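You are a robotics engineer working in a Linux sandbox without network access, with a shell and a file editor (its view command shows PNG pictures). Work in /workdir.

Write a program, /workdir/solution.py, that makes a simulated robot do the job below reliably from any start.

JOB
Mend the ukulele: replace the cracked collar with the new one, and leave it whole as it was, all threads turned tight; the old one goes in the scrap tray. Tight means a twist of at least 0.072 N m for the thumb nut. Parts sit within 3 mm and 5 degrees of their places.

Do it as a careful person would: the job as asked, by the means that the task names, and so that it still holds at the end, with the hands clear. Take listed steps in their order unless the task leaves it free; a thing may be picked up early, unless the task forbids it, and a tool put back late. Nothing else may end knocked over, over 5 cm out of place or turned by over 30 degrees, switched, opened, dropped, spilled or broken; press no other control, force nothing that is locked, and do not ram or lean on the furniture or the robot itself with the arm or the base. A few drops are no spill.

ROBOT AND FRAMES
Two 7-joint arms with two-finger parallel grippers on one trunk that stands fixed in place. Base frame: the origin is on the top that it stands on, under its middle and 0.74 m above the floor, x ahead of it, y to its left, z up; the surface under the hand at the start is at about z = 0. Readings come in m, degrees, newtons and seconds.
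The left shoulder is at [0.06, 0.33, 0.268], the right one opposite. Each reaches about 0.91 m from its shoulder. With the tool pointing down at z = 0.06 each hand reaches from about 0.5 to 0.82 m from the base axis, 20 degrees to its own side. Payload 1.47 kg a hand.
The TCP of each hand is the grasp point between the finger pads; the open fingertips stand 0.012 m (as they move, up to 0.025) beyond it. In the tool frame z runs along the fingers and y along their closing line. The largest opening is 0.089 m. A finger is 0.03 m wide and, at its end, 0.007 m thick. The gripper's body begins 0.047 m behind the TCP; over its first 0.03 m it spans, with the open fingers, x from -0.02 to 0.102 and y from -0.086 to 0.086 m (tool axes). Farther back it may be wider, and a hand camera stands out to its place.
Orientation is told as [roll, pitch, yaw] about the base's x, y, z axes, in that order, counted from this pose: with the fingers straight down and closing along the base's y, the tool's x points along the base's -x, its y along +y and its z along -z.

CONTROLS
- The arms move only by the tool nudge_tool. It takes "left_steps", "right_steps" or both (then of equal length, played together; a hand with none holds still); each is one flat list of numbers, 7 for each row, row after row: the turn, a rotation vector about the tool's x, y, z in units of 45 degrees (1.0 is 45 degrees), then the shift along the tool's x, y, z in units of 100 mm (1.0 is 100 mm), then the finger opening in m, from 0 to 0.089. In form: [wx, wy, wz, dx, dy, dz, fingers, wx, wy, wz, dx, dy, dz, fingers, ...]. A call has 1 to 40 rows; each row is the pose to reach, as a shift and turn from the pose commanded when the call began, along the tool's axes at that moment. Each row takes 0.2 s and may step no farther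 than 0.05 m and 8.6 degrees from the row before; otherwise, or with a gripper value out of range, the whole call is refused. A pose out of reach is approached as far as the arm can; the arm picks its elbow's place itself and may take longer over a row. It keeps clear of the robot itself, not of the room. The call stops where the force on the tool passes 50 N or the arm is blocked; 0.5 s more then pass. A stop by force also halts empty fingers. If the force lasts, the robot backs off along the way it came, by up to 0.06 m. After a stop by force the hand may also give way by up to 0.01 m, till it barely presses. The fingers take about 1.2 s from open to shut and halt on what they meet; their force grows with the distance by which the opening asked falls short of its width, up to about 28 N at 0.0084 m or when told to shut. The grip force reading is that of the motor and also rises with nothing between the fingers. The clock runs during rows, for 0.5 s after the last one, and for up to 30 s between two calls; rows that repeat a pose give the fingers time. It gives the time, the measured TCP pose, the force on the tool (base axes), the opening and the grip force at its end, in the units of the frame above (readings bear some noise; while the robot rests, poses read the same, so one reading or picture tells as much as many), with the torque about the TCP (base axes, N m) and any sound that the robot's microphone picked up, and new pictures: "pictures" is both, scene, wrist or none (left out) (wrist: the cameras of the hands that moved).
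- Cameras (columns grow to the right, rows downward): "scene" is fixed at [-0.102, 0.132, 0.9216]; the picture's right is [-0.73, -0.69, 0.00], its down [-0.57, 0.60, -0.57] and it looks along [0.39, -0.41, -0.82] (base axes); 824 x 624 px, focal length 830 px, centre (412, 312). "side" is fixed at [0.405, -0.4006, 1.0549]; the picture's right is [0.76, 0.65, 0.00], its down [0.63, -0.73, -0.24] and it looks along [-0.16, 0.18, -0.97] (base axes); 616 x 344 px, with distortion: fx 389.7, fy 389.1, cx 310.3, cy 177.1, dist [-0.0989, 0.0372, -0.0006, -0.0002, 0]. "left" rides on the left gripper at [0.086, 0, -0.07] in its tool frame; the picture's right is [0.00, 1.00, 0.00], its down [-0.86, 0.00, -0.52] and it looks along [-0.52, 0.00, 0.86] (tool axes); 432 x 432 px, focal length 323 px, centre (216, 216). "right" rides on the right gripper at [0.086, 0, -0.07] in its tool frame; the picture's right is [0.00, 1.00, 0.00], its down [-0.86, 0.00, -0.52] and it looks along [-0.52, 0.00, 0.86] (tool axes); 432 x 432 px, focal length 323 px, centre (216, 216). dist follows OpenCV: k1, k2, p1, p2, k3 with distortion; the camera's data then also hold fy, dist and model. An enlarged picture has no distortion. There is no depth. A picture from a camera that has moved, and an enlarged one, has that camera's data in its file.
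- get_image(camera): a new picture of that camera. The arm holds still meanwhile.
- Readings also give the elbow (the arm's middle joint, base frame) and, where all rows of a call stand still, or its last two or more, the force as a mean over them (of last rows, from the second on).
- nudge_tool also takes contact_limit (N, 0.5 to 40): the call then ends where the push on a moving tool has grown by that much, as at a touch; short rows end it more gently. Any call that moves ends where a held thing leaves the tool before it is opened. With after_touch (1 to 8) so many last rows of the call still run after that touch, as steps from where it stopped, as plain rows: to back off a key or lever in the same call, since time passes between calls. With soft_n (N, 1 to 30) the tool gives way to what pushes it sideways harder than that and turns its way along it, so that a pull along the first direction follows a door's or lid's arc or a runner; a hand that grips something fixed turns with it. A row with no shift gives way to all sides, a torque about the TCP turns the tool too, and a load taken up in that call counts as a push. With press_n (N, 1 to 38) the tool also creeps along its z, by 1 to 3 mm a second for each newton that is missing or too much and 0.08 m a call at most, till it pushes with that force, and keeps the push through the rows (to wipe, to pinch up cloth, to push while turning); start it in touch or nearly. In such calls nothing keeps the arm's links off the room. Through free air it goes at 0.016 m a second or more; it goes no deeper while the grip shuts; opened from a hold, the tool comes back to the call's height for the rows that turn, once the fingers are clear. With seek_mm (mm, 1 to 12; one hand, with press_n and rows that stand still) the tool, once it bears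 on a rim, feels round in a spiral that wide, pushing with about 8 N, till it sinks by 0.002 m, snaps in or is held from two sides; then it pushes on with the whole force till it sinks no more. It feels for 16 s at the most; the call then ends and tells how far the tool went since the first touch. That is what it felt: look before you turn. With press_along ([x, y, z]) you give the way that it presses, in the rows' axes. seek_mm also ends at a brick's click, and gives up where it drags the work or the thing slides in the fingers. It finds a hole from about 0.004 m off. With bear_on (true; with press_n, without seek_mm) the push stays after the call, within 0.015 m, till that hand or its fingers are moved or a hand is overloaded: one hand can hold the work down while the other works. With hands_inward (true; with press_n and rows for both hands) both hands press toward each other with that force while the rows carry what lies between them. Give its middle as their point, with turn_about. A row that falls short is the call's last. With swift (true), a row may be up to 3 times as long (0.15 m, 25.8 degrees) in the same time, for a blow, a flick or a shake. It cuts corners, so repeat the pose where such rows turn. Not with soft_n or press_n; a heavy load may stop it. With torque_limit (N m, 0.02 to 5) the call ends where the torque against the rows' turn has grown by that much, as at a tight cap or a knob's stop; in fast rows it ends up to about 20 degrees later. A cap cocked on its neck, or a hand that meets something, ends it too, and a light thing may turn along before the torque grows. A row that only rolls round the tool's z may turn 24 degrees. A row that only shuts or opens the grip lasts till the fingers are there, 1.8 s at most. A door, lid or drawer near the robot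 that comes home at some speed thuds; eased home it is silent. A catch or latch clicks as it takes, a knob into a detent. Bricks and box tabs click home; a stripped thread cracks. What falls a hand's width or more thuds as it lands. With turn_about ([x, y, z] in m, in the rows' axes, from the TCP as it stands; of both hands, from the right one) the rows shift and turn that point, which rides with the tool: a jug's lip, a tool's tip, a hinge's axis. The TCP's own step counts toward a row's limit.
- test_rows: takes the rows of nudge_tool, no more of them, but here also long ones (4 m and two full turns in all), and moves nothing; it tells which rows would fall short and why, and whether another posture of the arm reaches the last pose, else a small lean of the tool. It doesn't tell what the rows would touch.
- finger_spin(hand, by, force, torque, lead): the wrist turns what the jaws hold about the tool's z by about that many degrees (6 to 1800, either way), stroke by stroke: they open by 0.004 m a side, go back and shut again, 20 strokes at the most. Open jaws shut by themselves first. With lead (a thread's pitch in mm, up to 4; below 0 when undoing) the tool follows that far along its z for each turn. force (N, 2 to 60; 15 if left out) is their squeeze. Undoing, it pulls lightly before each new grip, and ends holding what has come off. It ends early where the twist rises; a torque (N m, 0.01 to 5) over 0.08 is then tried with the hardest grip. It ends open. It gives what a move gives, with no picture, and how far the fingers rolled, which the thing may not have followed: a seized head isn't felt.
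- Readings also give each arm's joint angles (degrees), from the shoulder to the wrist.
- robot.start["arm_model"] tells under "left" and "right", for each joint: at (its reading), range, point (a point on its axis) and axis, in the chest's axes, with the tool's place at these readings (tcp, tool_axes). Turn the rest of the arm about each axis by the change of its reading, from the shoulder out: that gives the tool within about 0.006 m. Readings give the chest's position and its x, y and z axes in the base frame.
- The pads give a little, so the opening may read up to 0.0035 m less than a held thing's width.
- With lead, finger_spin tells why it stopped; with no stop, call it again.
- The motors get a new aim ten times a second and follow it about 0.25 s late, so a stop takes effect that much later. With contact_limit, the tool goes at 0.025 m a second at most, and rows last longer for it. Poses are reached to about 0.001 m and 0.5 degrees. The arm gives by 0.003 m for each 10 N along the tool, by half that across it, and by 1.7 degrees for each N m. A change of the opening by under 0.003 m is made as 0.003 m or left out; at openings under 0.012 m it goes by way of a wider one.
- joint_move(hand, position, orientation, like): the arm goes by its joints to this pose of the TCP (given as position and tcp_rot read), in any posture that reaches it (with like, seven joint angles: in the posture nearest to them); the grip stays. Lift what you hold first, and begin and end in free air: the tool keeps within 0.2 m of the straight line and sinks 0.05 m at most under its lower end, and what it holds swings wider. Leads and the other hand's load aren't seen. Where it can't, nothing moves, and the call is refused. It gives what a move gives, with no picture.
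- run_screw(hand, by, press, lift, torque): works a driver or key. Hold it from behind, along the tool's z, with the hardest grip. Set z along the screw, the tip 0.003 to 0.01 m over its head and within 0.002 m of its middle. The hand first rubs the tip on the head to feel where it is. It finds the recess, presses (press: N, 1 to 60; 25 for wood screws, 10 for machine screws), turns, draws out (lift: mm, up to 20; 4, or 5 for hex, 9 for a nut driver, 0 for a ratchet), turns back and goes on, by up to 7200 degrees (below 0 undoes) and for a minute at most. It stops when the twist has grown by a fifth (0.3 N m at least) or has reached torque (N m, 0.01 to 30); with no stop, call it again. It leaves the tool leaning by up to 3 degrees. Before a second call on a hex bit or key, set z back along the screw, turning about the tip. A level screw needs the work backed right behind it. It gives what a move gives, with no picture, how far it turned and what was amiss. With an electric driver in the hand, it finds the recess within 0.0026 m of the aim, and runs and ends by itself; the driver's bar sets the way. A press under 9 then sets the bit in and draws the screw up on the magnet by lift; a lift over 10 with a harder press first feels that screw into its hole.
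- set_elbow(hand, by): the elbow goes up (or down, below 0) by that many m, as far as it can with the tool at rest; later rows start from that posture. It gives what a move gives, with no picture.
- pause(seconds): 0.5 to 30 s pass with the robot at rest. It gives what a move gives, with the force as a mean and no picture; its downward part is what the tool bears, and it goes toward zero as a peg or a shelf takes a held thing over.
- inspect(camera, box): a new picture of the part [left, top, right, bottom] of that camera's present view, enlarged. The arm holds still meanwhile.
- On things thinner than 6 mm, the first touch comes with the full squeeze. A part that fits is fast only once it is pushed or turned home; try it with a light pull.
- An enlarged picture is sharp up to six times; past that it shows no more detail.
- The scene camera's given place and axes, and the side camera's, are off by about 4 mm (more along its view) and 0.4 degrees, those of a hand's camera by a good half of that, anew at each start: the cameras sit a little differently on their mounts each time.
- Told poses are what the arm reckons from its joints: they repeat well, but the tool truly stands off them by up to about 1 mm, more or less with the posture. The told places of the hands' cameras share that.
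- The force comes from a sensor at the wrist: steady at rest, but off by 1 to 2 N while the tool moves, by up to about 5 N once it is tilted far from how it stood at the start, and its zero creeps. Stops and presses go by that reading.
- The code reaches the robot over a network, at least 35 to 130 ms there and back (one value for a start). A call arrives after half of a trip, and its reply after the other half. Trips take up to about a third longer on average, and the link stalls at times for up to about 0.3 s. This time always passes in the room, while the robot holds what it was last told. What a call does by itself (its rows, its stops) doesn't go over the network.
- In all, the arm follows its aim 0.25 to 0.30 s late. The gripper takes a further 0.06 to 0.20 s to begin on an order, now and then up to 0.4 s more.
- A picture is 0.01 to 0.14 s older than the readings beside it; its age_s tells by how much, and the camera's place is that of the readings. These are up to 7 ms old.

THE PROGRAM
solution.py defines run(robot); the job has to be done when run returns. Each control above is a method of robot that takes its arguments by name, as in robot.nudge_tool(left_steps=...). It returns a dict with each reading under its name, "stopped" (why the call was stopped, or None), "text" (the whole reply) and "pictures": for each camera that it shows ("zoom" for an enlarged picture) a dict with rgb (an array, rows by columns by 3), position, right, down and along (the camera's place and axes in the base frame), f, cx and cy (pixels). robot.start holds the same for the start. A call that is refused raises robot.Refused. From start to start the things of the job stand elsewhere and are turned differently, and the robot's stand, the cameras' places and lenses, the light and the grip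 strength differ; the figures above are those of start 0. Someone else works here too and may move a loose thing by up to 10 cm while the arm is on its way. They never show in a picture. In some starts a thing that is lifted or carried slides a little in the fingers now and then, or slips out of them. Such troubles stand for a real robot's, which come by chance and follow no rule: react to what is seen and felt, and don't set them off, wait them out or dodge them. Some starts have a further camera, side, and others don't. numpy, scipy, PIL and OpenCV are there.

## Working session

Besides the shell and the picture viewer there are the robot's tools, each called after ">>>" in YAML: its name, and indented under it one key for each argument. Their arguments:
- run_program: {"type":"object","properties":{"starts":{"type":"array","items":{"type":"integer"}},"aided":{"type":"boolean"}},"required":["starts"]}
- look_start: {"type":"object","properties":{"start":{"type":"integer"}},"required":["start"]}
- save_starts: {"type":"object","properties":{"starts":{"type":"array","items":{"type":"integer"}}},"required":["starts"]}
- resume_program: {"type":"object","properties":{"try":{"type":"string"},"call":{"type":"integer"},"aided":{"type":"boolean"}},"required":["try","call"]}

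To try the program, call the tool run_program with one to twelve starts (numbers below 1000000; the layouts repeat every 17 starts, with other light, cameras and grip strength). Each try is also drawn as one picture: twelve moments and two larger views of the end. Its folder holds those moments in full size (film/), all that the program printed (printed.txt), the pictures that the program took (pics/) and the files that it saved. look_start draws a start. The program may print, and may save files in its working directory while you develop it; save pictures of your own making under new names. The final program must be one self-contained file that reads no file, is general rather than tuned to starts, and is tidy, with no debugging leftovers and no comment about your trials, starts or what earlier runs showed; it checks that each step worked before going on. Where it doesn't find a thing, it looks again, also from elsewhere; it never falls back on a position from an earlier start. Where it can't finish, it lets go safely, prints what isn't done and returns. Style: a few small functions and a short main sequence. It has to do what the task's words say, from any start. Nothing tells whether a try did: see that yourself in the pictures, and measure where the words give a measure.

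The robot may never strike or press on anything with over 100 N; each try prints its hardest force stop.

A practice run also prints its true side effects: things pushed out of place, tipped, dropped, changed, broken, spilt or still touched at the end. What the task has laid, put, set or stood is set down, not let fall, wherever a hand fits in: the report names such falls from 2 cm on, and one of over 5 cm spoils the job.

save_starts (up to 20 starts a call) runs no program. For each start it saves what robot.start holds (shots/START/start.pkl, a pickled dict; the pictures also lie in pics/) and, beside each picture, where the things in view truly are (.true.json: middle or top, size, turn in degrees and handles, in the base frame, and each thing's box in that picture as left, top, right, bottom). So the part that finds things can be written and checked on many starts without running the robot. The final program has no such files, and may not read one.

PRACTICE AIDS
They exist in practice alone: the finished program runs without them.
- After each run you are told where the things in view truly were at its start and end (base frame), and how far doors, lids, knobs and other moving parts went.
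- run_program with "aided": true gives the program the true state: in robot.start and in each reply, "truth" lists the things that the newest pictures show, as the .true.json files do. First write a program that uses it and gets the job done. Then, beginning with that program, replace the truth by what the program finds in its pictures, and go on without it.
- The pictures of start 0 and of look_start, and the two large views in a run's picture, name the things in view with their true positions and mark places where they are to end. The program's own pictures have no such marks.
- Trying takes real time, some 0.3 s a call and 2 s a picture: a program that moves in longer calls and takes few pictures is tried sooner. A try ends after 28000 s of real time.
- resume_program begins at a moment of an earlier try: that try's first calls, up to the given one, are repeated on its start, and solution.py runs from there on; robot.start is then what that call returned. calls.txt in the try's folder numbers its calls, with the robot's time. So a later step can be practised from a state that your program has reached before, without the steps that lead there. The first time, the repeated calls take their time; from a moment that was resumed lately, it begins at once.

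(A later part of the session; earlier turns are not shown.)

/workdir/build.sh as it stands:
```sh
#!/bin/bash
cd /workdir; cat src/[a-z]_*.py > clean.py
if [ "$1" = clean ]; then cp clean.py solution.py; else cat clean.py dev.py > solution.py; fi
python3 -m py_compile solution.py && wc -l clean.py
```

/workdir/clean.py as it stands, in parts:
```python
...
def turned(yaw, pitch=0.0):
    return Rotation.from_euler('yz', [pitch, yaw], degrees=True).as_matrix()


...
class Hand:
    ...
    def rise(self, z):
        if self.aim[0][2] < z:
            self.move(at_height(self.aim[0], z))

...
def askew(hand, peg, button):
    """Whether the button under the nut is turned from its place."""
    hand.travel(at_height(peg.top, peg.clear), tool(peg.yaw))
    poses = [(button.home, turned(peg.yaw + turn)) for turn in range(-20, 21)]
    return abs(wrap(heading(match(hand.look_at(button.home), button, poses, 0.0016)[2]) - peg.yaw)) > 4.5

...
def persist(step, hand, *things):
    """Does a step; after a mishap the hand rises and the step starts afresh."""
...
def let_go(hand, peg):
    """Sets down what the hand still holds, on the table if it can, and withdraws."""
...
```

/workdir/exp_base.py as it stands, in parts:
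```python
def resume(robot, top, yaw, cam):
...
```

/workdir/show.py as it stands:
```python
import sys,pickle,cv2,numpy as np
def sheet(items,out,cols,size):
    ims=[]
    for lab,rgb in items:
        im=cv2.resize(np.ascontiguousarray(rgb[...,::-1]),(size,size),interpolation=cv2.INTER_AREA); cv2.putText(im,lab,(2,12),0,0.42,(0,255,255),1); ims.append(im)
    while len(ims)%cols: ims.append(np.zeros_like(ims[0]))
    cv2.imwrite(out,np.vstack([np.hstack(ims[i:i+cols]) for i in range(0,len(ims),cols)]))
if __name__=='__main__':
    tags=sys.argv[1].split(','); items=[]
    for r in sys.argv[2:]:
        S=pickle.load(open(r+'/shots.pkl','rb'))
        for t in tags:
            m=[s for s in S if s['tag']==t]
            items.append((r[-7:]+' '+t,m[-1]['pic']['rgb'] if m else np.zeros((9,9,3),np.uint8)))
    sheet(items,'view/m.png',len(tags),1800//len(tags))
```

```bash
cd /workdir; cat src/f_look.py src/g_steps.py; cat dev.py exp_base.py
```

```text
# ---------------------------------------------------------------- looking

def look_for(hand, what, finder):
    """Looks straight down from one place after another till the finder makes something of the picture."""
    for view in VIEWS:
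        if hand.reaches(at_height(view, 0.31), tool(0, 31)):
            hand.travel(at_height(view, 0.31), tool(0, 31), None if hand.load else OPEN)
            found = finder(hand.look_down())
            if found is not None:
                return found
    raise Trouble(f'I cannot find {what}')


def sight(hand, part, near=None, depths=(-0.003, 0, 0.003), least=0.55, pic=None, loose=False):
    """Looks closely at where the part should be. Tells whether it is there, and if so notes its pose."""
    near = part.centre if near is None else near
    pic = pic or hand.look_at(near)
    places = [unproject(pic, project(pic, near), near[2] + depth) for depth in depths]
    score, centre, axes = fit(pic, part, list(product(places, part.upright)), 0.008, held=hand.load is part)
    if loose and score < 0.85:
        other = max((fit(pic, part, list(product(places, rests)), 0.008) for rests in part.toppled), key=itemgetter(0))
        if other[0] > score + 0.08:
            score, centre, axes = other
    inside = project(pic, centre + 0.75 * part.body @ axes.T)
    yellow = np.percentile(lookup(tint(pic, 'yellow'), inside), 70) > 0.1
    part.seen = score > least and yellow == (part.colour == 'yellow')
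    if part.seen:
        part.centre, part.axes = centre, axes
    return part.seen


def on_peg(peg, point):
    return apart(point, peg.top) < 0.005


def confirm(hand, part):
    """Looks again from a little aside: a likeness of another size, at another height, then seems to move."""
    first, (tips, _) = part.centre, hand.aim
    hand.move(tips + [0, 0.04, 0])
    same = sight(hand, part, loose=True) and apart(first, part.centre) < 0.003
    hand.move(tips)
    return same


def search(hand, peg, part):
    """Finds a loose part: where it was last, or else at any speck of its colour."""
    def finder(pic):
        for place in [last] * bool(part.seen) + specks(pic, part):
            depths = part.height / 2 - place[2] + np.array([0, 0.02, 0.042, 0.07])
            if (sight(hand, part, place, depths, least=0.66, loose=True)
                    and apart(peg.all[1:], part.centre).min() > 0.012 and confirm(hand, part)):
                return part.centre
        part.centre, part.seen = last, False

    last = part.centre
    look_for(hand, f'the {part.name}', finder)


def fit_nuts(hand, nut, guesses):
    """The middles of the four nuts and the picture that they are in; None if they are not there."""
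    pic = hand.look_at(guesses.mean(0), 0.055)
    found = [nut.centre for guess in guesses if sight(hand, nut, guess, least=0.45, pic=pic)]
    return (np.array(found), pic) if len(found) == 4 else None


def grid_yaw(nuts):
    """The direction across the headstock."""
    return np.angle((nuts @ [1, 1j, 0]) @ (PEG_GRID @ [1, -1j, 0]), deg=True)


def find_peg(hand, nut):
    """Finds the peg whose collar is yellowed and cracked, and the way to turn the hand for it."""
    nuts, _ = look_for(hand, 'the pegs', lambda pic: fit_nuts(hand, nut, guess_nuts(pic)))
    for yaw in sorted(grid_yaw(nuts) + np.arange(4) * 90, key=lambda yaw: abs(wrap(yaw))):
        over = nuts.mean(0) + 0.04 * UP
        if not hand.reaches(over, tool(yaw)):
            continue
        hand.travel(over, tool(yaw))
        nuts, pic = fit_nuts(hand, nut, nuts) or (nuts, None)
        if pic:
            near_side = ring(8.5, 8.5, -25)[np.r_[-8:9]] @ tool(yaw).T * [1, 1, -1]
            yellow = lookup(tint(pic, 'yellow'), project(pic, nuts[:, None] + near_side)).mean(1)
            if np.diff(np.sort(yellow))[-1] > 0.06:
                k = yellow.argmax()
                outward = grid_yaw(nuts) + (180 if PEG_GRID[k, 0] > 0 else 0)
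                for yaw in outward, outward + 180:
                    if hand.reaches(nuts[k], tool(yaw)):
                        return SimpleNamespace(top=nuts[k] + UP * nut.height / 2, all=np.roll(nuts, -k, 0), yaw=yaw)
    raise Trouble('I cannot make out a cracked collar within reach')


def measure_peg(hand, peg, nut):
    """Looks at the peg's nut from several sides and touches it. That places the peg and sets the camera right."""
    over, slopes, seen = peg.top + 0.016 * UP, [], []
    for yaw in peg.yaw + np.array([90, 180, 270, 0]):
        if hand.reaches(over, tool(yaw)):
            hand.travel(over, tool(yaw), 0.04)
            if sight(hand, nut, peg.top - UP * nut.height / 2):
                slopes.append(np.hstack([np.eye(3)[:, :2], hand.axes]))
                seen.append(nut.centre + UP * nut.height / 2)
    if len(seen) < 2:
        raise Trouble('I cannot see the thumb nut from two sides')
    hand.move(at_height(np.mean(seen, axis=0), over[2]), opening=0)
    if not hand.move(hand.aim[0] - 0.025 * UP, step=0.001, contact_limit=2):
        raise Trouble('I cannot feel the thumb nut')
    z = hand.tips[2] + 0.001   # shut fingers are that much shorter
    x = np.linalg.lstsq(np.vstack(slopes), np.ravel(seen - UP * z), rcond=None)[0]
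    peg.top, hand.camera_error = at_height(x, z), hand.camera_error + x[2:]
    peg.clear = peg.top[2] + 0.022
    hand.rise(peg.clear)


def roomiest(hand, peg, poses, around=None, cost=lambda tips, axes: 0):
    """Of these poses, the one within reach that leaves the fingers and the gripper's body the most room."""
    fingers = grid(np.linspace(-0.017, 0.017, 7), (-0.027, -0.02, 0.02, 0.027), [0])
    body = grid(np.linspace(-0.04, 0.11, 11), np.linspace(-0.09, 0.09, 13), np.linspace(-0.07, -0.31, 13))
    free = bare(hand.overview, around)

    def merit(pose):
        tips, axes = pose
        shares = [lookup(free, project(hand.overview, tips + patch @ axes.T * [1, 1, 0])).mean()
                  for patch in (fingers, body)]
        bulk = (tips + body @ axes.T)[:, None]
        crowded = np.count_nonzero([np.linalg.norm(bulk - peg.all, axis=2).min() < 0.016,
                                    apart(bulk, POSTS).min() < 0.07])
        blocked = sum(apart(tips, t) < 0.006 and axes[:, 1] @ a[:, 1] > 0.9 for t, a in hand.blocked)
        twisted = abs(wrap(heading(axes) - peg.yaw)) / 1000 + 0.5 * (abs(posture(*pose)[6]) > 155)
        return 4 * shares[0] + shares[1] - crowded - 5 * blocked - twisted - cost(*pose)

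    for pose in sorted(poses, key=merit, reverse=True)[:40]:
        if hand.reaches(*pose):
            return pose
    raise Trouble('the hand cannot reach there')


def askew(hand, peg, button):
    """Whether the button under the nut is turned from its place."""
    hand.travel(at_height(peg.top, peg.clear), tool(peg.yaw))
    poses = [(button.home, turned(peg.yaw + turn)) for turn in range(-20, 21)]
    return abs(wrap(heading(match(hand.look_at(button.home), button, poses, 0.0016)[2]) - peg.yaw)) > 4.5

# ---------------------------------------------------------------- handling

def spin(hand, peg, nut, by, **more):
    """Turns the nut on its stud with the fingertips well above the button; tells why the turning stopped."""
    sight(hand, nut)
    z = max(nut.centre[2] + 0.0025, nut.home[2] + 0.0045) - nut.height / 2
    hand.move(at_height(peg.top, z), tool(heading(hand.aim[1])), 0.026, step=0.005)
    return hand.read(hand.robot.finger_spin(hand='left', by=by, lead=float(np.copysign(0.7, by)), **more)) or ''


def unscrew(hand, peg, nut):
    for _ in range(6):
        if 'come off' in spin(hand, peg, nut, -720, force=30):
            hand.opening, nut.centre = 0, hand.tips + 0.002 * UP
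            return
    raise Trouble('the thumb nut does not come off')


def approach(hand, peg, part):
    """Brings the open fingers just over the part, looking on the way down; gives the pose in which to grip it."""
    for _ in range(3):
        loose, tips, axes = not on_peg(peg, part.centre), part.centre, part.grip_near(tool(peg.yaw))
        if loose:
            poses = [(part.centre + shift * grip[:, 0], grip) for shift in (0, -0.01, 0.01) for grip in part.grips()]
            tips, axes = roomiest(hand, peg, poses, part.centre, part.grip_cost)
        beside = tips - part.centre
        hand.travel(at_height(tips, peg.clear), axes, part.span(axes[:, 1]) + 0.018)
        if sight(hand, part, loose=loose):
            hand.sink(part.centre + beside + 0.018 * UP, axes)
            sight(hand, part, loose=loose)
        if not part.seen:
            raise Trouble(f'the {part.name} is no longer there')
        grip = part.grip_near(axes)
        if Rotation.from_matrix(grip @ axes.T).magnitude() < np.radians(15):
            foot = part.centre[2] - part.span(UP) / 2
            return at_height(part.centre + beside, foot + (0.0025 if part.stands() else 0.006)), grip
    raise Trouble(f'I cannot make out how the {part.name} lies')


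def pick(hand, peg, part):
    """Finds the part, grips it as it rests and lifts it clear of the pegs."""
    if not (part.seen and on_peg(peg, part.centre)):
        search(hand, peg, part)
    tips, axes = approach(hand, peg, part)
    if part.threaded and on_peg(peg, part.centre):
        unscrew(hand, peg, part)
    else:
        hand.sink(tips, axes)
        hand.move(opening=0)
    if abs(hand.gap - part.span(axes[:, 1])) > 0.0035:
        hand.move(opening=0.035)
        raise Trouble(f'the fingers missed the {part.name}')
    hand.load = part
    hand.move(at_height(hand.aim[0], peg.clear), step=0.01)


def tip_up(hand, peg, part):
    """Tips the held part towards upright and sets it down so on the table."""
    def stray(tips, axes):   # the wrist is to stay over the open ground round the pegs
        return 25 * max(0, apart(tips - 0.27 * axes[:, 2], peg.all.mean(0)) - 0.14)

    spots = free_spots(hand.overview, peg.all)
    if spots is None:
        raise Trouble('there is no room on the table')
    poses = [(spot + 0.012 * UP, tool(bearing(spot - SHOULDER) + turn, LEANS[1]))   # wrist away from the shoulder
             for spot in spots[::3] for turn in range(-100, 101, 20)]
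    tips, axes = roomiest(hand, peg, poses, cost=stray)
    hand.travel(at_height(tips, CRUISE), tool(heading(axes)))
    hand.move(axes=axes)
    hand.sink(tips + 0.012 * UP, axes)
    hand.move(tips - 0.005 * UP, step=0.003, contact_limit=3)
    hand.release()
    hand.rise(0.055)
    hand.withdraw()


def take(hand, peg, part):
    """Gets the part into the hand, upright."""
    for _ in range(4):
        if not hand.load:
            pick(hand, peg, part)
        if part.axes[:, 2] @ hand.axes[:, 2] < -0.9:
            return
        tip_up(hand, peg, part)
    raise Trouble(f'the {part.name} does not stand up')


def put(hand, peg, part, goal, yaw):
    """Lines the held part up over the goal, lowers it till it bears, lets go and checks that it is there."""
    over = peg.top[2] if on_peg(peg, goal) else goal[2] + 0.012
    hand.travel(at_height(goal, over + 0.015), tool(yaw))
    sight(hand, part)
    turn = turned(wrap(yaw - heading(part.axes), 180) * part.keyed + heading(part.axes)) @ part.axes.T
    tips = goal - turn @ (part.centre - hand.tips)
    hand.move(tips + UP * (over + 0.004 + part.height / 2 - goal[2]), turn @ hand.axes)
    hand.move(tips - 0.003 * UP, step=0.002, contact_limit=3)
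    if on_peg(peg, goal) and part.centre[2] > goal[2] + 0.0025:
        hand.move(press_n=8, seek_mm=3)
    if part.centre[2] > goal[2] + 0.0025:
        raise Trouble(f'the {part.name} does not go down')
    hand.release()
    hand.move(hand.aim[0] + 0.02 * UP, step=0.01)
    if not sight(hand, part) or np.linalg.norm(part.centre - goal) > (0.0025 if on_peg(peg, goal) else 0.01):
        raise Trouble(f'the {part.name} did not stay where it was put')
    hand.rise(peg.clear)


# ---------------------------------------------------------------- the steps

def set_down(hand, peg, part, spot):
    _, axes = roomiest(hand, peg, [(spot, tool(yaw)) for yaw in range(0, 360, 15)], spot)
    take(hand, peg, part)
    put(hand, peg, part, spot + UP * part.height / 2, heading(axes))


def lay_aside(hand, peg, part):
    set_down(hand, peg, part, look_for(hand, 'room on the table', lambda pic: free_spots(pic, peg.all))[0])


def scrap(hand, peg, part):
    set_down(hand, peg, part, look_for(hand, 'the scrap tray', scrap_tray))


def scrapped(hand, part):
    tray = look_for(hand, 'the scrap tray', scrap_tray)
    return sight(hand, part, loose=True) and apart(tray, part.centre) < 0.022


def put_on(hand, peg, part):
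    take(hand, peg, part)
    put(hand, peg, part, part.home + UP * THREAD * part.threaded, peg.yaw)


def tighten(hand, peg, nut):
    over = peg.top + 0.012 * UP, tool(peg.yaw)
    hand.travel(*over, 0.03)
    for twist in [TWIST] * 8 + [0.8 * TWIST] * 2:   # a weak grip gets the lesser one, which is tight still
        if 'torque asked for' in spin(hand, peg, nut, 360, force=20, torque=twist):
            break
    else:
        raise Trouble('the thumb nut does not get tight')
    hand.travel(*over)
    if not sight(hand, nut) or nut.centre[2] > nut.home[2] + 0.0015:
        raise Trouble('the thumb nut is not down on the button')


def persist(step, hand, *things):
    """Does a step; after a mishap the hand rises and the step starts afresh."""
    for attempt in range(8):
        try:
            if attempt:
                hand.withdraw()
            return step(hand, *things)
        except Trouble as trouble:
            print(f'{step.__name__}: {trouble}')
    raise Trouble('I give up')


def survey(hand, *stack):
    """Finds the peg and notes the places of the parts on it, given from the top down."""
    peg = find_peg(hand, stack[0])
    measure_peg(hand, peg, stack[0])
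    level = peg.top
    for part in stack:
        part.centre = part.home = level - UP * part.height / 2
        part.axes, part.seen, level = turned(peg.yaw), True, level - UP * part.height
    return peg


def let_go(hand, peg):
    """Sets down what the hand still holds, on the table if it can, and withdraws."""
    with suppress(Trouble):
        if hand.load:
            lay_aside(hand, peg, hand.load)
    with suppress(Trouble):
        if hand.load:
            hand.move(at_height(hand.aim[0], 0), step=0.004, contact_limit=3)
            hand.release()
    with suppress(Trouble):
        hand.rise(0.2)


def run(robot):
    hand, peg = Hand(robot), None
    nut, button, old, new = make_parts()
    rebuild = [(put_on, button), (put_on, nut), (tighten, nut)]
    steps = [(lay_aside, nut), (lay_aside, button), (scrap, old), (put_on, new), *rebuild]
    try:
        robot.joint_move(hand='right', **PARKED)
        peg = persist(survey, hand, nut, button, old)
        new.home = old.home
        for _ in range(2):   # the second round mends what the checks find amiss
            while steps:
                persist(steps[0][0], hand, peg, steps[0][1])
                del steps[0]
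            if askew(hand, peg, button):
                steps += [(lay_aside, nut), *rebuild]
            if not scrapped(hand, old):
                steps += [(scrap, old)]
            if not steps:
                break
    except (Trouble, robot.Refused) as trouble:
        print(trouble)
    for step, part in steps:
        print(f'not done: {step.__name__}, {part.name}')
    let_go(hand, peg)


# ===== development logging =====
import pickle as _pk, traceback as _tb, sys as _sys
_LOG = open('log.txt', 'w'); _SHOTS = []; _T = {}
def _log(*a): print(f"{_T.get('t', 0):6.1f}", *a, file=_LOG, flush=True)
def _mm(v): return np.round(np.asarray(v) * 1000, 1).tolist()
class _Proxy:
    def __init__(s, r): s._r = r; s.start = r.start; s.Refused = r.Refused; s.n = 0
    def __getattr__(s, name):
        def call(**k):
            t0 = _T.get('t', 0)
            try: d = getattr(s._r, name)(**k); s.n += 1
            except s.Refused as e: _log('REFUSED', name, e); raise
            if 'time_s' in d: _T['t'] = d['time_s']
            if 'truth' in d and d['truth']: _T['truth'] = d['truth']
            rest = {a: b for a, b in k.items() if a != 'left_steps'}
            if name == 'finger_spin' or (name == 'nudge_tool' and (rest or d['stopped'])):
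                _log(f'#{s.n}', name, rest, d.get('fingers rolled', ''), _mm(d['left_position']), d['left_tcp_rot'], 'gap', d['left_finger_gap'], 'F', d['left_force'], (d['stopped'] or '')[:60 if 'commanded' in (d['stopped'] or '') else 200])
            if name == 'joint_move': _log(f'  #{s.n} JM', k['hand'], f'{_T["t"] - t0:.1f}s', np.round(d[k['hand'] + '_joint angles']).astype(int).tolist(), _mm(d['left_position']), _mm(np.array(d[k['hand'] + '_position']) - k['position']), d['left_tcp_rot'], d['stopped'])
            if name == 'nudge_tool' and len(k['left_steps']) > 42 and not rest: _log(f'  #{s.n} J', np.round(d['left_joint angles']).astype(int).tolist(), _mm(d['left_position']), d['left_tcp_rot'], len(k['left_steps']) // 7)
            if name == 'test_rows' and 'fall short' in d['text'] and 'another' not in d['text']: _log('  test_rows', d['text'][:200].replace('\n', ' '))
            if name == 'nudge_tool' and ('out of reach' in d['text'] or 'sound' in d['text']): _log(f'#{s.n} TEXT', [l for l in d['text'].split('\n') if 'reach' in l or 'sound' in l])
            _T['n'] = s.n
            if 'left_elbow' in d: _T['elbow'] = min(_T.get('elbow', 9), d['left_elbow'][2]); _T['wall'] = max(_T.get('wall', -9), (d['left_elbow'] - SHOULDER) @ [.707, .707, 0])
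            return d
        return call
def _wrap_look(name):
    f = getattr(Hand, name)
    def g(self, *a):
        pic = f(self, *a)
        _SHOTS.append(dict(n=_T['n'], pic=pic, point=a[0] if a else None, tips=self.tips, axes=self.axes, fits=[], truth=_T.get('truth')))
        return pic
    setattr(Hand, name, g)
_wrap_look('look_at'); _wrap_look('look_down')
_fit0 = fit
def fit(pic, part, poses, reach, held=False):
    out = _fit0(pic, part, poses, reach, held); _T['fit'] = out
    _SHOTS[-1]['fits'].append((part.name, held, *out)); return out
_sight0 = sight
def sight(hand, part, *a, **k):
    n0 = len(_SHOTS[-1]['fits']) if k.get('pic') else 0; ok = _sight0(hand, part, *a, **k); fs = _SHOTS[-1]['fits'][n0:]; s, c, ax = max(fs, key=lambda f: f[2] + 0.08 * (f is fs[0]))[2:]
    _log(f"  #{_T['n']} [{len(_SHOTS) - 1}] sight", part.name, 'held' if hand.load is part else '', bool(ok), [round(float(f[2]), 2) for f in fs], _mm(c), 'yaw', round(heading(ax), 1), 'tilt', round(np.degrees(np.arccos(np.clip(ax[2, 2], -1, 1))), 1), _mm(hand.axes.T @ (c - hand.tips)) if hand.load is part else '')
    return ok
def _wrap(name):
    f = globals()[name]
    def g(*a, **k):
        _log(f"#{_T.get('n')}", name, *[x.name for x in a if isinstance(x, Part)], *[_mm(x) for x in a if isinstance(x, np.ndarray) and x.shape == (3,)])
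        try: out = f(*a, **k)
        except Trouble as e: _log('TROUBLE in', name, e); raise
        if name in ('askew', 'scrapped'): _log('  ', name, out)
        if name == 'roomiest': _log('   pose', _mm(out[0]), _mm(out[0] - a[2][0][0]), round(float(heading(out[1]))))
        if name == 'measure_peg': _log('   peg', _mm(a[1].top), 'yaw', round(a[1].yaw, 1), 'cam', _mm(a[0].camera_error))
        return out
    g.__name__ = name; globals()[name] = g
for _n in 'find_peg measure_peg search roomiest scrapped pick tip_up lay_aside scrap put_on tighten put set_upright askew let_go'.split():
    if _n in globals(): _wrap(_n)
_run0 = run
def run(robot):
    try: _run0(_Proxy(robot))
    except BaseException: _log(_tb.format_exc()); print(_tb.format_exc()[-600:])
    finally:
        _log('END elbow', _T.get('elbow'), 'wall', _T.get('wall'))
        for s in _SHOTS: s['pic'] = dict(s['pic'], rgb=cv2.imencode('.png', s['pic']['rgb'])[1])
        _pk.dump(_SHOTS, open('shots.pkl', 'wb'))
_arrive0 = Hand.arrive
def _arrive(self, reply, tips, axes):
    try: _arrive0(self, reply, tips, axes)
    finally: _log('      err', _mm(self.tips - tips), np.round(Rotation.from_matrix(self.axes @ axes.T).as_rotvec(degrees=True), 1).tolist())
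Hand.arrive = _arrive

def resume(robot, top, yaw, cam):
    st = dict(robot.pause(seconds=0.5), pictures=robot.get_image(camera='left')['pictures']); robot.start = st
    hand = Hand(robot); hand.camera_error = np.array(cam) / 1000; hand.opening = round(hand.gap, 3); hand.look_down()
    parts = make_parts(); top = np.array(top) / 1000
    others = top + (PEG_GRID[1:] - PEG_GRID[0]) @ turned(yaw).T
    peg = SimpleNamespace(top=top, yaw=yaw, all=np.vstack([top, others]), clear=top[2] + 0.022)
    level = top
    for part in parts[:3]:
        part.home = level - UP * part.height / 2; level = level - UP * part.height
    parts[3].home = parts[2].home
    return hand, peg, parts

def topple(hand, peg, part, turn=0, lean=(-25, 60)):
    """dev: grips the standing part at a lean and lets it go at another"""
    global LEANS
    keep = LEANS; LEANS = lean
    st, gr = part.stands, part.grips
    part.stands = lambda: False
    part.grips = lambda: [tool(heading(part.axes) + turn + y, lean[0]) for y in (0, 180)]
    hand.rise(0.1)
    try: hand.load or pick(hand, peg, part)
    finally: part.stands, part.grips = st, gr
    tip_up(hand, peg, part)
    LEANS = keep
    _log('TOPPLED', part.name)
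```

```bash
cd /workdir; cat ex23.py; tail -5 runs/040_start9/calls.txt | cut -c1-200; ls runs/040_start9; tail -25 runs/040_start9/log.txt | cut -c1-220
```

```text
def _run0(robot):
    hand, peg, (nut, button, old, new) = resume(robot, [244.0, -120.8, 77.7], 0, [0.7, 1.8, 3.9])
    nut.centre = np.array([0.159, -0.101, 0.0045])
    look_for(hand, 'x', lambda pic: 1)
    global free_spots
    fs = free_spots; free_spots = lambda *a: np.array([[0.26, 0.01, 0]])
    persist(topple, hand, peg, nut, 0, (-22, 55))
    free_spots = fs
    last = heading(hand.axes)
    gr = nut.grips
    nut.grips = lambda: gr() if nut.stands() else [max(gr(), key=lambda g: np.sum(g * tool(last)))]
    persist(lay_aside, hand, peg, nut)
    nut.grips = gr
    persist(put_on, hand, peg, new)
    persist(put_on, hand, peg, button)
    tips, axes = approach(hand, peg, button)
    hand.sink(tips, axes); hand.move(opening=0)
    for turn in 15, -15:
        hand.move(axes=turned(turn) @ axes, torque_limit=0.15)
        hand.aim = hand.tips, hand.axes
        hand.move(opening=0.03); hand.rise(0.08); sight(hand, button); hand.sink(tips, tool(heading(button.axes))); hand.move(opening=0)
    hand.move(opening=0.03); hand.rise(0.1)
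    persist(put_on, hand, peg, nut)
    persist(tighten, hand, peg, nut)
    askew(hand, peg, button)
1008 1855.3 s nudge_tool
1009 1856.9 s nudge_tool
1010 1858.0 s nudge_tool
1011 1858.1 s inspect
1012 1864.2 s nudge_tool
calls.txt
film
film.png
log.txt
pics
printed.txt
shots.pkl
solution.py
1843.0       err [-0.4, 0.1, 0.2] [0.0, -0.1, 0.2]
1844.3 #163 nudge_tool {'torque_limit': 0.15}  [243.9, -120.9, 80.5] [-0.1, 0.0, 15.0] gap 0.0125 F [-0.1, 0.3, 1.1] 
1845.8       err [0.0, 0.1, 0.0] [0.0, 0.0, 0.0]
1846.9       err [0.2, 0.4, -0.3] [0.0, 0.0, 0.0]
1846.9   #166 [40] sight peg button  True [0.85] [244.4, -120.9, 60.7] yaw 9.0 tilt 0.0 
1852.1 #167 nudge_tool {'contact_limit': 5}  [244.1, -120.7, 79.7] [0.1, 0.0, 8.8] gap 0.0304 F [-0.1, 0.7, 0.9] 
1853.8       err [-0.2, -0.3, -0.5] [0.0, 0.0, -0.2]
1855.3 #169 nudge_tool {'torque_limit': 0.15}  [244.2, -121.0, 79.9] [-0.2, 0.0, -15.2] gap 0.0125 F [-1.3, -1.6, 1.0] 
1856.9       err [0.8, 0.6, 0.2] [0.0, 0.0, 0.0]
1858.0       err [0.5, 0.6, 0.2] [0.4, -0.2, 0.0]
1858.0   #172 [41] sight peg button  True [0.82] [244.0, -120.8, 60.8] yaw -189.4 tilt 0.0 
1864.2 #173 nudge_tool {'contact_limit': 5}  [243.8, -120.0, 91.0] [-0.2, 0.3, -110.6] gap 0.0304 F [0.2, 0.9, 1.1] 
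1864.2 #173 TEXT ['left hand out of reach, approached as far as the arm can: row 12 (row 12: joint 7 at its end (1 is at the shoulder); short by 0.001 m and 4.0 degrees)']
1864.2 Traceback (most recent call last):
  File "solution.py", line 820, in run
    try: _run0(_Proxy(robot))
         ~~~~~^^^^^^^^^^^^^^^
  File "solution.py", line 879, in _run0
    hand.move(opening=0.03); hand.rise(0.08); sight(hand, button); hand.sink(tips, tool(heading(button.axes))); hand.move(opening=0)
                                                                   ~~~~~~~~~^^^^^^^^^^^^^^^^^^^^^^^^^^^^^^^^^^
  File "solution.py", line 387, in sink
    raise Trouble('something is in the way of the fingers')
<run_path>.Trouble: something is in the way of the fingers

1864.2 END elbow 0.2892 wall 0.17674999999999996
```

```bash
cd /workdir; cat > ex24.py <<'EOF'
def _run0(robot):
    hand, peg, (nut, button, old, new) = resume(robot, [244.0, -120.8, 77.7], 0, [0.7, 1.8, 3.9])
    nut.centre = np.array([0.160, -0.101, 0.0045])
    button.centre, button.seen, button.axes = button.home, True, turned(0)
    hand.rise(0.135)
    persist(put_on, hand, peg, nut)
    persist(tighten, hand, peg, nut)
    if askew(hand, peg, button):
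        for step, part in [(lay_aside, nut), (put_on, button), (put_on, nut), (tighten, nut)]:
            persist(step, hand, peg, part)
        askew(hand, peg, button)
    let_go(hand, peg)
EOF
./build.sh; cat clean.py dev.py exp_base.py ex24.py > solution.py
```

```text
765 clean.py
```

>>> resume_program:
  try: "040_start9"
  call: 1012
  aided: true

```text
start 9: the program ran to its end; ended at 2198 s after 188 calls; force stops 0; side effects: none; picture: runs/041_start9/film.png
truly, at the start (base frame, m): collar middle [0.215, 0.111, 0.009], turned -70.0 degrees; peg button middle [0.244, -0.121, 0.06], turned -90.0 degrees; collar middle [0.286, -0.121, 0.047], turned -90.0 degrees; peg button middle [0.286, -0.121, 0.06], turned -90.0 degrees; collar middle [0.244, -0.07, 0.047], turned -90.0 degrees; peg button middle [0.244, -0.07, 0.06], turned -90.0 degrees; collar middle [0.286, -0.07, 0.047], turned -90.0 degrees; peg button middle [0.286, -0.07, 0.06], turned -90.0 degrees; thumb nut middle [0.244, -0.121, 0.073], turned -90.0 degrees; thumb nut middle [0.286, -0.121, 0.073], turned -90.0 degrees; thumb nut middle [0.244, -0.07, 0.073], turned -90.0 degrees; thumb nut middle [0.286, -0.07, 0.073], turned -90.0 degrees; cracked collar middle [0.244, -0.121, 0.047], turned -90.0 degrees; koa scrap top [0.372, 0.068, 0.004], turned -110.0 degrees; leaflet middle [0.557, -0.123, 0.133], turned -93.0 degrees; scrap tray middle [0.372, 0.068, 0.01], turned -110.0 degrees
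truly, at the end (base frame, m): collar middle [0.243, -0.121, 0.047], turned 179.0 degrees; peg button middle [0.244, -0.121, 0.06], turned -81.0 degrees; collar middle [0.286, -0.121, 0.047], turned -90.0 degrees; peg button middle [0.286, -0.121, 0.06], turned -90.0 degrees; collar middle [0.244, -0.07, 0.047], turned -90.0 degrees; peg button middle [0.244, -0.07, 0.06], turned -90.0 degrees; collar middle [0.286, -0.07, 0.047], turned -90.0 degrees; peg button middle [0.286, -0.07, 0.06], turned -90.0 degrees; thumb nut middle [0.244, -0.121, 0.073], turned -112.0 degrees; thumb nut middle [0.286, -0.121, 0.073], turned -90.0 degrees; thumb nut middle [0.244, -0.07, 0.073], turned -90.0 degrees; thumb nut middle [0.286, -0.07, 0.073], turned -90.0 degrees; cracked collar middle [0.373, 0.068, 0.009], turned 60.0 degrees; koa scrap top [0.372, 0.068, 0.004], turned -110.0 degrees; scrap tray middle [0.372, 0.068, 0.01], turned -110.0 degrees; blue tray middle [0.215, 0.111, 0.005], turned -70.0 degrees
put_on: the thumb nut did not stay where it was put
put_on: the thumb nut did not stay where it was put
put_on: the thumb nut did not stay where it was put
put_on: the thumb nut did not stay where it was put
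put_on: the thumb nut did not stay where it was put
put_on: the thumb nut did not stay where it was put
put_on: the thumb nut did not stay where it was put
put_on: the thumb nut did not stay where it was put
Traceback (most recent call last):
  File "solution.py", line 825, in run
    try: _run0(_Proxy(robot))
         ~~~~~^^^^^^^^^^^^^^^
  File "solution.py", line 868, in _run0
    persist(put_on, hand, peg, nut)
    ~~~~~~~^^^^^^^^^^^^^^^^^^^^^^^^
  File "solution.py", line 715, in persist
    raise Trouble('I give up')
<run_path>.Trouble: I give up
```

```bash
cd /workdir; grep -v "err \[" runs/041_start9/log.txt | cut -c1-230 | head -70; cat sheet.py | head -40
```

```text
1867.8 #4 put_on thumb nut
1867.8 #4 pick thumb nut
1867.8 #4 search thumb nut
1870.6   #6 JM left 2.8s [20, 13, 29, 87, 17, 102, -130] [303.5, -50.0, 332.0] [0.4, 0.0, 0.1] [0.2, 31.1, -0.1] None
1872.5   #9 [2] sight thumb nut  True [0.79, 0.59] [163.7, -97.2, 20.0] yaw 2.9 tilt 0.0 
1875.3   #11 [3] sight thumb nut  True [0.8, 0.63] [165.2, -93.9, 27.3] yaw -10.0 tilt 0.0 
1877.7   #13 [4] sight thumb nut  True [0.81, 0.54] [244.5, -67.3, 90.3] yaw -3.0 tilt 0.0 
1877.7   #14 [5] sight thumb nut  True [0.84, 0.55] [285.6, -67.8, 84.4] yaw 2.6 tilt 0.0 
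1877.7   #15 [6] sight thumb nut  True [0.82, 0.62] [285.7, -119.4, 74.8] yaw 25.4 tilt 0.0 
1877.7   #16 [7] sight thumb nut  True [0.76, 0.65] [353.0, 46.5, 91.2] yaw 20.9 tilt 0.0 
1884.9   #18 [8] sight thumb nut  True [0.79, 0.61] [353.6, 54.9, 87.8] yaw 3.7 tilt 0.0 
1886.9   #20 [9] sight thumb nut  False [0.26, 0.33] [240.1, -46.8, 29.5] yaw 1.8 tilt 0.0 
1886.9   #21 [10] sight thumb nut  False [0.15, 0.28] [219.7, -105.3, 8.4] yaw 2.2 tilt 90.0 
1886.9   #22 [11] sight thumb nut  False [0.26, 0.42] [236.5, -143.2, 6.6] yaw 86.3 tilt 90.0 
1886.9   #23 [12] sight thumb nut  False [0.29, 0.35] [264.1, -115.1, 43.4] yaw 6.3 tilt 0.0 
1886.9   #24 [13] sight thumb nut  False [0.3, 0.59] [285.1, -151.3, 75.8] yaw 1.0 tilt 90.0 
1886.9   #25 [14] sight thumb nut  False [0.31, 0.46] [299.8, -40.0, 9.8] yaw 1.4 tilt 90.0 
1886.9   #26 [15] sight thumb nut  False [0.15, 0.28] [189.1, -309.4, 46.4] yaw -231.2 tilt 90.0 
1886.9   #27 [16] sight thumb nut  False [0.31, 0.61] [286.2, -193.1, 53.8] yaw 0.3 tilt 90.0 
1886.9   #28 [17] sight thumb nut  False [0.24, 0.6] [286.8, -211.9, 47.0] yaw 0.9 tilt 90.0 
1901.8   #30 JM left 14.9s [23, 36, 49, 63, 2, 103, -111] [303.2, -150.4, 331.4] [0.1, -0.4, -0.5] [0.2, 31.0, 0.2] None
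1902.8   #33 [19] sight thumb nut  True [0.71, 0.63] [162.4, -99.7, 13.0] yaw -2.7 tilt 0.0 
1905.8   #35 [20] sight thumb nut  True [0.7, 0.66] [163.7, -99.3, 18.8] yaw 9.2 tilt 0.0 
1908.2 #36 roomiest [163.7, -99.3, 18.8]
1908.2    pose [163.7, -99.3, 18.8] [0.0, 0.0, 0.0] -21
1910.6   #38 JM left 2.4s [71, 0, 6, 129, 0, 51, -124] [164.2, -99.2, 160.0] [0.5, 0.1, -0.5] [0.2, 0.1, -20.8] None
1912.2   #40 [21] sight thumb nut  True [0.72, 0.77] [158.9, -100.2, 6.3] yaw 0.5 tilt 0.0 
1918.0 #41 nudge_tool {'contact_limit': 5}  [158.9, -100.6, 49.6] [0.1, 0.0, -20.7] gap 0.032 F [0.0, 1.0, 1.2] 
1918.0   #42 [22] sight thumb nut  True [0.79, 0.68] [159.7, -101.0, 4.5] yaw 17.2 tilt 0.0 
1921.5 #43 nudge_tool {'contact_limit': 5}  [159.6, -101.3, 27.6] [0.1, 0.1, -27.6] gap 0.032 F [0.0, 0.9, 1.2] 
1926.0   #45 J [71, 3, 6, 131, 0, 46, -130] [159.5, -101.2, 125.1] [0.1, 0.1, -27.6] 11
1926.0 #45 put thumb nut [244.0, -120.8, 77.7]
1928.3   #47 JM left 1.2s [66, 8, 2, 119, 0, 53, -112] [244.7, -121.0, 160.1] [0.7, -0.2, -0.4] [0.0, -0.1, -0.1] None
1929.6   #49 [23] sight thumb nut held True [0.74] [243.7, -120.4, 95.8] yaw 20.8 tilt 1.3 [0.4, 0.2, -3.1]
1932.8 #51 nudge_tool {'contact_limit': 3}  [244.3, -120.9, 103.2] [0.2, -1.3, -0.1] gap 0.0131 F [-0.4, 1.0, 1.2] stopped in row 5 (left hand): the force on the tool changed 
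1941.4 #52 nudge_tool {'press_n': 8, 'seek_mm': 3}  [241.6, -120.0, 95.9] [-1.1, -3.0, 0.6] gap 0.0128 F [0.1, 1.4, 2.5] stopped in row 2 (left hand): it sank and bears again, or is
1944.4   #55 [24] sight thumb nut  True [0.69] [243.2, -120.5, 73.9] yaw 13.4 tilt 0.0 
1944.4 TROUBLE in put the thumb nut did not stay where it was put
1944.4 TROUBLE in put_on the thumb nut did not stay where it was put
1946.0 #56 put_on thumb nut
1946.0 #56 pick thumb nut
1947.0   #57 JM left 1.0s [64, 8, 4, 120, -1, 53, -113] [243.4, -120.5, 160.2] [0.2, -0.0, -0.3] [-0.1, 0.0, -1.7] None
1948.7   #59 [25] sight thumb nut  True [0.7] [242.8, -120.2, 74.3] yaw 8.5 tilt 0.0 
1950.5 #60 nudge_tool {'contact_limit': 5}  [243.3, -120.1, 117.6] [-0.1, 0.0, -1.7] gap 0.0307 F [0.1, 1.1, 1.1] 
1950.5   #61 [26] sight thumb nut  True [0.69] [243.0, -120.2, 74.3] yaw 7.0 tilt 0.0 
1950.5   #62 [27] sight thumb nut  True [0.71] [243.2, -120.2, 74.0] yaw 9.4 tilt 0.0 
1964.2 #64 finger_spin {'hand': 'left', 'by': -720, 'lead': -0.7, 'force': 30} -300.0 [243.7, -120.6, 104.5] [-0.2, -0.1, -61.8] gap 0.0128 F [0.0, 1.1, 1.0] it has come off its thread and is still held
1965.7 #65 put thumb nut [244.0, -120.8, 77.7]
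1973.2   #67 JM left 6.4s [71, 8, -3, 119, 0, 53, -112] [244.9, -121.3, 160.2] [0.9, -0.5, -0.3] [0.2, 0.0, 0.1] None
1974.5   #69 [28] sight thumb nut held True [0.71] [243.8, -120.7, 93.1] yaw 14.2 tilt 1.4 [-0.1, 0.1, -0.9]
1978.2 #71 nudge_tool {'contact_limit': 3}  [243.2, -121.4, 98.9] [0.0, -1.5, 0.2] gap 0.0128 F [0.2, 1.2, 1.5] 
1981.0   #74 [29] sight thumb nut  True [0.69] [243.4, -121.3, 73.8] yaw 13.3 tilt 0.0 
1981.0 TROUBLE in put the thumb nut did not stay where it was put
1981.0 TROUBLE in put_on the thumb nut did not stay where it was put
1982.7 #75 put_on thumb nut
1982.7 #75 pick thumb nut
1983.7   #76 JM left 1.0s [69, 8, -1, 120, 0, 53, -114] [243.9, -120.7, 160.4] [0.5, 0.6, -0.1] [0.0, 0.0, -1.7] None
1984.8   #78 [30] sight thumb nut  True [0.72] [242.8, -121.2, 74.7] yaw 21.3 tilt 0.0 
1986.6 #79 nudge_tool {'contact_limit': 5}  [243.2, -120.9, 117.5] [0.0, 0.0, -1.7] gap 0.0307 F [0.3, 1.1, 1.3] 
1986.6   #80 [31] sight thumb nut  True [0.67] [243.4, -121.4, 73.9] yaw 6.7 tilt 0.0 
1986.6   #81 [32] sight thumb nut  True [0.69] [243.5, -121.3, 74.0] yaw 7.6 tilt 0.0 
2000.0 #83 finger_spin {'hand': 'left', 'by': -720, 'lead': -0.7, 'force': 30} -300.0 [244.6, -121.0, 104.5] [-0.2, -0.1, -61.7] gap 0.0125 F [0.5, 1.0, 1.3] it has come off its thread and is still held
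2001.5 #84 put thumb nut [244.0, -120.8, 77.7]
2009.1   #86 JM left 6.5s [70, 8, -3, 119, 0, 53, -113] [243.9, -120.9, 160.3] [-0.1, -0.1, -0.2] [0.0, 0.1, 0.0] None
2010.4   #88 [33] sight thumb nut held True [0.7] [243.5, -120.7, 92.7] yaw 3.4 tilt 1.6 [0.4, -0.1, -0.7]
2014.0 #90 nudge_tool {'contact_limit': 3}  [244.1, -119.8, 99.2] [-0.8, -1.3, 0.1] gap 0.0125 F [0.4, 1.0, 1.3] 
2016.8   #93 [34] sight thumb nut  True [0.66] [243.3, -120.2, 74.4] yaw 9.8 tilt 0.0 
2016.8 TROUBLE in put the thumb nut did not stay where it was put
2016.8 TROUBLE in put_on the thumb nut did not stay where it was put
2018.6 #94 put_on thumb nut
import sys,pickle,cv2,numpy as np
from show import sheet
def load(run):
    S=pickle.load(open(f'runs/{run}/shots.pkl','rb'))
    for s in S: s['pic']['rgb']=cv2.imdecode(s['pic']['rgb'],1)
    return S
if __name__=='__main__':
    items=[]
    for a in sys.argv[3:]:
        run,idx=a.split(':'); S=load(run)
        for i in idx.split(','):
            items.append((f'{run[-9:]} [{i}]',S[int(i)]['pic']['rgb']))
    sheet(items,'view/m.png',int(sys.argv[1]),int(sys.argv[2]))
```

```bash
cd /workdir; ls runs | tail -12; grep -n "sight thumb nut" runs/040_start9/log.txt | cut -c1-150 | head -40; for r in runs/03[0-5]*; do echo $r; grep "sight thumb nut" $r/log.txt | tail -8 | cut -c1-140; done 2>/dev/null | head -40
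```

```text
032_start0
032_start1
032_start2
033_start9
034_start9
035_start9
036_start9
037_start9
038_start9
039_start9
040_start9
041_start9
10:1581.7   #13 [3] sight thumb nut  True [0.92] [158.7, -98.5, 4.5] yaw 13.5 tilt 0.0 
12:1583.6   #15 [4] sight thumb nut  True [0.92] [158.4, -98.2, 4.5] yaw 3.0 tilt 0.0 
19:1588.5   #20 [5] sight thumb nut  True [0.87] [158.8, -100.2, 4.5] yaw 1.5 tilt 0.0 
21:1593.1   #22 [6] sight thumb nut  True [0.89] [159.2, -100.7, 4.5] yaw 8.2 tilt 0.0 
53:1624.7   #45 [9] sight thumb nut  True [0.53, 0.9] [261.7, 14.1, 6.6] yaw 42.7 tilt 90.0 
55:1627.5   #47 [10] sight thumb nut  True [0.5, 0.87] [261.4, 14.0, 6.6] yaw 42.6 tilt 90.0 
62:1633.4   #52 [11] sight thumb nut  True [0.66, 0.76] [260.8, 11.6, 6.6] yaw 41.2 tilt 90.0 
64:1639.2   #54 [12] sight thumb nut  True [0.52, 0.75] [261.3, 11.3, 6.9] yaw 42.1 tilt 90.0 
89:1670.3   #72 [14] sight thumb nut  True [0.77, 0.75] [401.0, -127.5, 4.5] yaw 23.2 tilt 0.0 
91:1673.2   #74 [15] sight thumb nut  True [0.72, 0.45] [400.6, -127.6, 4.5] yaw 21.0 tilt 0.0 
98:1684.0   #79 [16] sight thumb nut  True [0.75, 0.64] [401.5, -127.8, 5.6] yaw 12.0 tilt 0.0 
100:1689.7   #81 [17] sight thumb nut  True [0.81, 0.68] [401.1, -128.5, 4.7] yaw 24.0 tilt 0.0 
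110:1705.3   #88 [18] sight thumb nut held True [0.67] [160.2, -99.9, 32.6] yaw 8.7 tilt 2.0 [-0.7, -0.1, -1.3]
115:1713.1   #93 [19] sight thumb nut  True [0.83] [159.6, -101.2, 4.7] yaw 3.1 tilt 0.0 
runs/030_start12
 512.6   #225 [53] sight thumb nut  True [0.81] [257.6, -195.9, 77.6] yaw 14.1 tilt 0.0 
 543.2   #228 [54] sight thumb nut  True [0.77] [258.1, -195.7, 76.4] yaw 10.9 tilt 0.0 
 573.2   #231 [55] sight thumb nut  True [0.79] [257.9, -195.7, 75.9] yaw 18.1 tilt 0.0 
 603.4   #234 [56] sight thumb nut  True [0.79] [257.9, -195.8, 75.1] yaw 17.2 tilt 0.0 
 633.3   #237 [57] sight thumb nut  True [0.81] [257.7, -195.9, 74.3] yaw 22.0 tilt 0.0 
 663.6   #240 [58] sight thumb nut  True [0.8] [258.0, -195.7, 73.6] yaw 13.9 tilt 0.0 
 693.9   #243 [59] sight thumb nut  True [0.8] [257.9, -195.6, 72.9] yaw 12.3 tilt 0.0 
 713.4   #248 [60] sight thumb nut  True [0.81] [257.7, -195.9, 73.0] yaw 11.7 tilt 0.0 
runs/030_start16
 462.0   #208 [52] sight thumb nut  True [0.8] [294.6, -171.2, 78.3] yaw 25.1 tilt 0.0 
 492.1   #211 [53] sight thumb nut  True [0.77] [294.6, -171.2, 77.3] yaw 1.0 tilt 0.0 
 521.3   #214 [54] sight thumb nut  True [0.77] [294.5, -171.2, 76.9] yaw 1.3 tilt 0.0 
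 551.0   #217 [55] sight thumb nut  True [0.8] [294.4, -171.1, 76.1] yaw 20.7 tilt 0.0 
 580.3   #220 [56] sight thumb nut  True [0.78] [294.6, -171.1, 75.2] yaw -1.6 tilt 0.0 
 609.6   #223 [57] sight thumb nut  True [0.79] [294.7, -171.2, 74.5] yaw -2.2 tilt 0.0 
 638.9   #226 [58] sight thumb nut  True [0.78] [294.3, -171.1, 74.1] yaw 8.6 tilt 0.0 
 668.1   #231 [59] sight thumb nut  True [0.81] [294.6, -171.0, 73.6] yaw -2.3 tilt 0.0 
runs/030_start2
 447.8   #222 [45] sight thumb nut  True [0.79] [258.5, -196.2, 77.8] yaw 16.8 tilt 0.0 
 477.6   #225 [46] sight thumb nut  True [0.78] [258.9, -195.5, 76.5] yaw 17.7 tilt 0.0 
 507.2   #228 [47] sight thumb nut  True [0.77] [258.8, -195.6, 75.9] yaw 16.0 tilt 0.0 
 536.8   #231 [48] sight thumb nut  True [0.8] [258.5, -195.8, 75.4] yaw 17.0 tilt 0.0 
 567.1   #234 [49] sight thumb nut  True [0.78] [258.6, -195.5, 74.4] yaw 17.2 tilt 0.0 
 597.0   #237 [50] sight thumb nut  True [0.79] [258.8, -195.6, 73.9] yaw 16.4 tilt 0.0 
 626.5   #240 [51] sight thumb nut  True [0.8] [258.7, -196.0, 73.2] yaw 16.4 tilt 0.0 
 642.4   #245 [52] sight thumb nut  True [0.78] [258.5, -195.9, 73.2] yaw 2.2 tilt 0.0 
runs/030_start8
 457.9   #203 [50] sight thumb nut  True [0.82] [244.5, -170.4, 77.8] yaw -2.4 tilt 0.0 
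 486.6   #206 [51] sight thumb nut  True [0.78] [244.6, -170.5, 76.9] yaw 0.8 tilt 0.0 
 515.3   #209 [52] sight thumb nut  True [0.78] [244.6, -170.4, 76.4] yaw -0.0 tilt 0.0 
 544.4   #212 [53] sight thumb nut  True [0.78] [244.4, -170.5, 75.7] yaw 26.1 tilt 0.0 
 573.5   #215 [54] sight thumb nut  True [0.77] [244.7, -170.3, 75.1] yaw 26.7 tilt 0.0 
 602.4   #218 [55] sight thumb nut  True [0.78] [244.9, -170.2, 74.1] yaw -0.8 tilt 0.0 
 631.1   #221 [56] sight thumb nut  True [0.83] [244.8, -170.5, 73.6] yaw -2.8 tilt 0.0 
 646.9   #226 [57] sight thumb nut  True [0.81] [244.7, -170.2, 73.5] yaw -6.6 tilt 0.0 
runs/031_start12
 513.5   #206 [49] sight thumb nut  True [0.81] [257.3, -196.3, 78.1] yaw 15.8 tilt 0.0 
 543.6   #209 [50] sight thumb nut  True [0.78] [257.6, -195.8, 77.0] yaw 17.1 tilt 0.0 
 573.7   #212 [51] sight thumb nut  True [0.77] [257.6, -195.9, 76.2] yaw 13.5 tilt 0.0 
```

```bash
cd /workdir; python3 sheet.py 3 480 040_start9:4,6,16,17,19 041_start9:22
```

```text
(no output)
```

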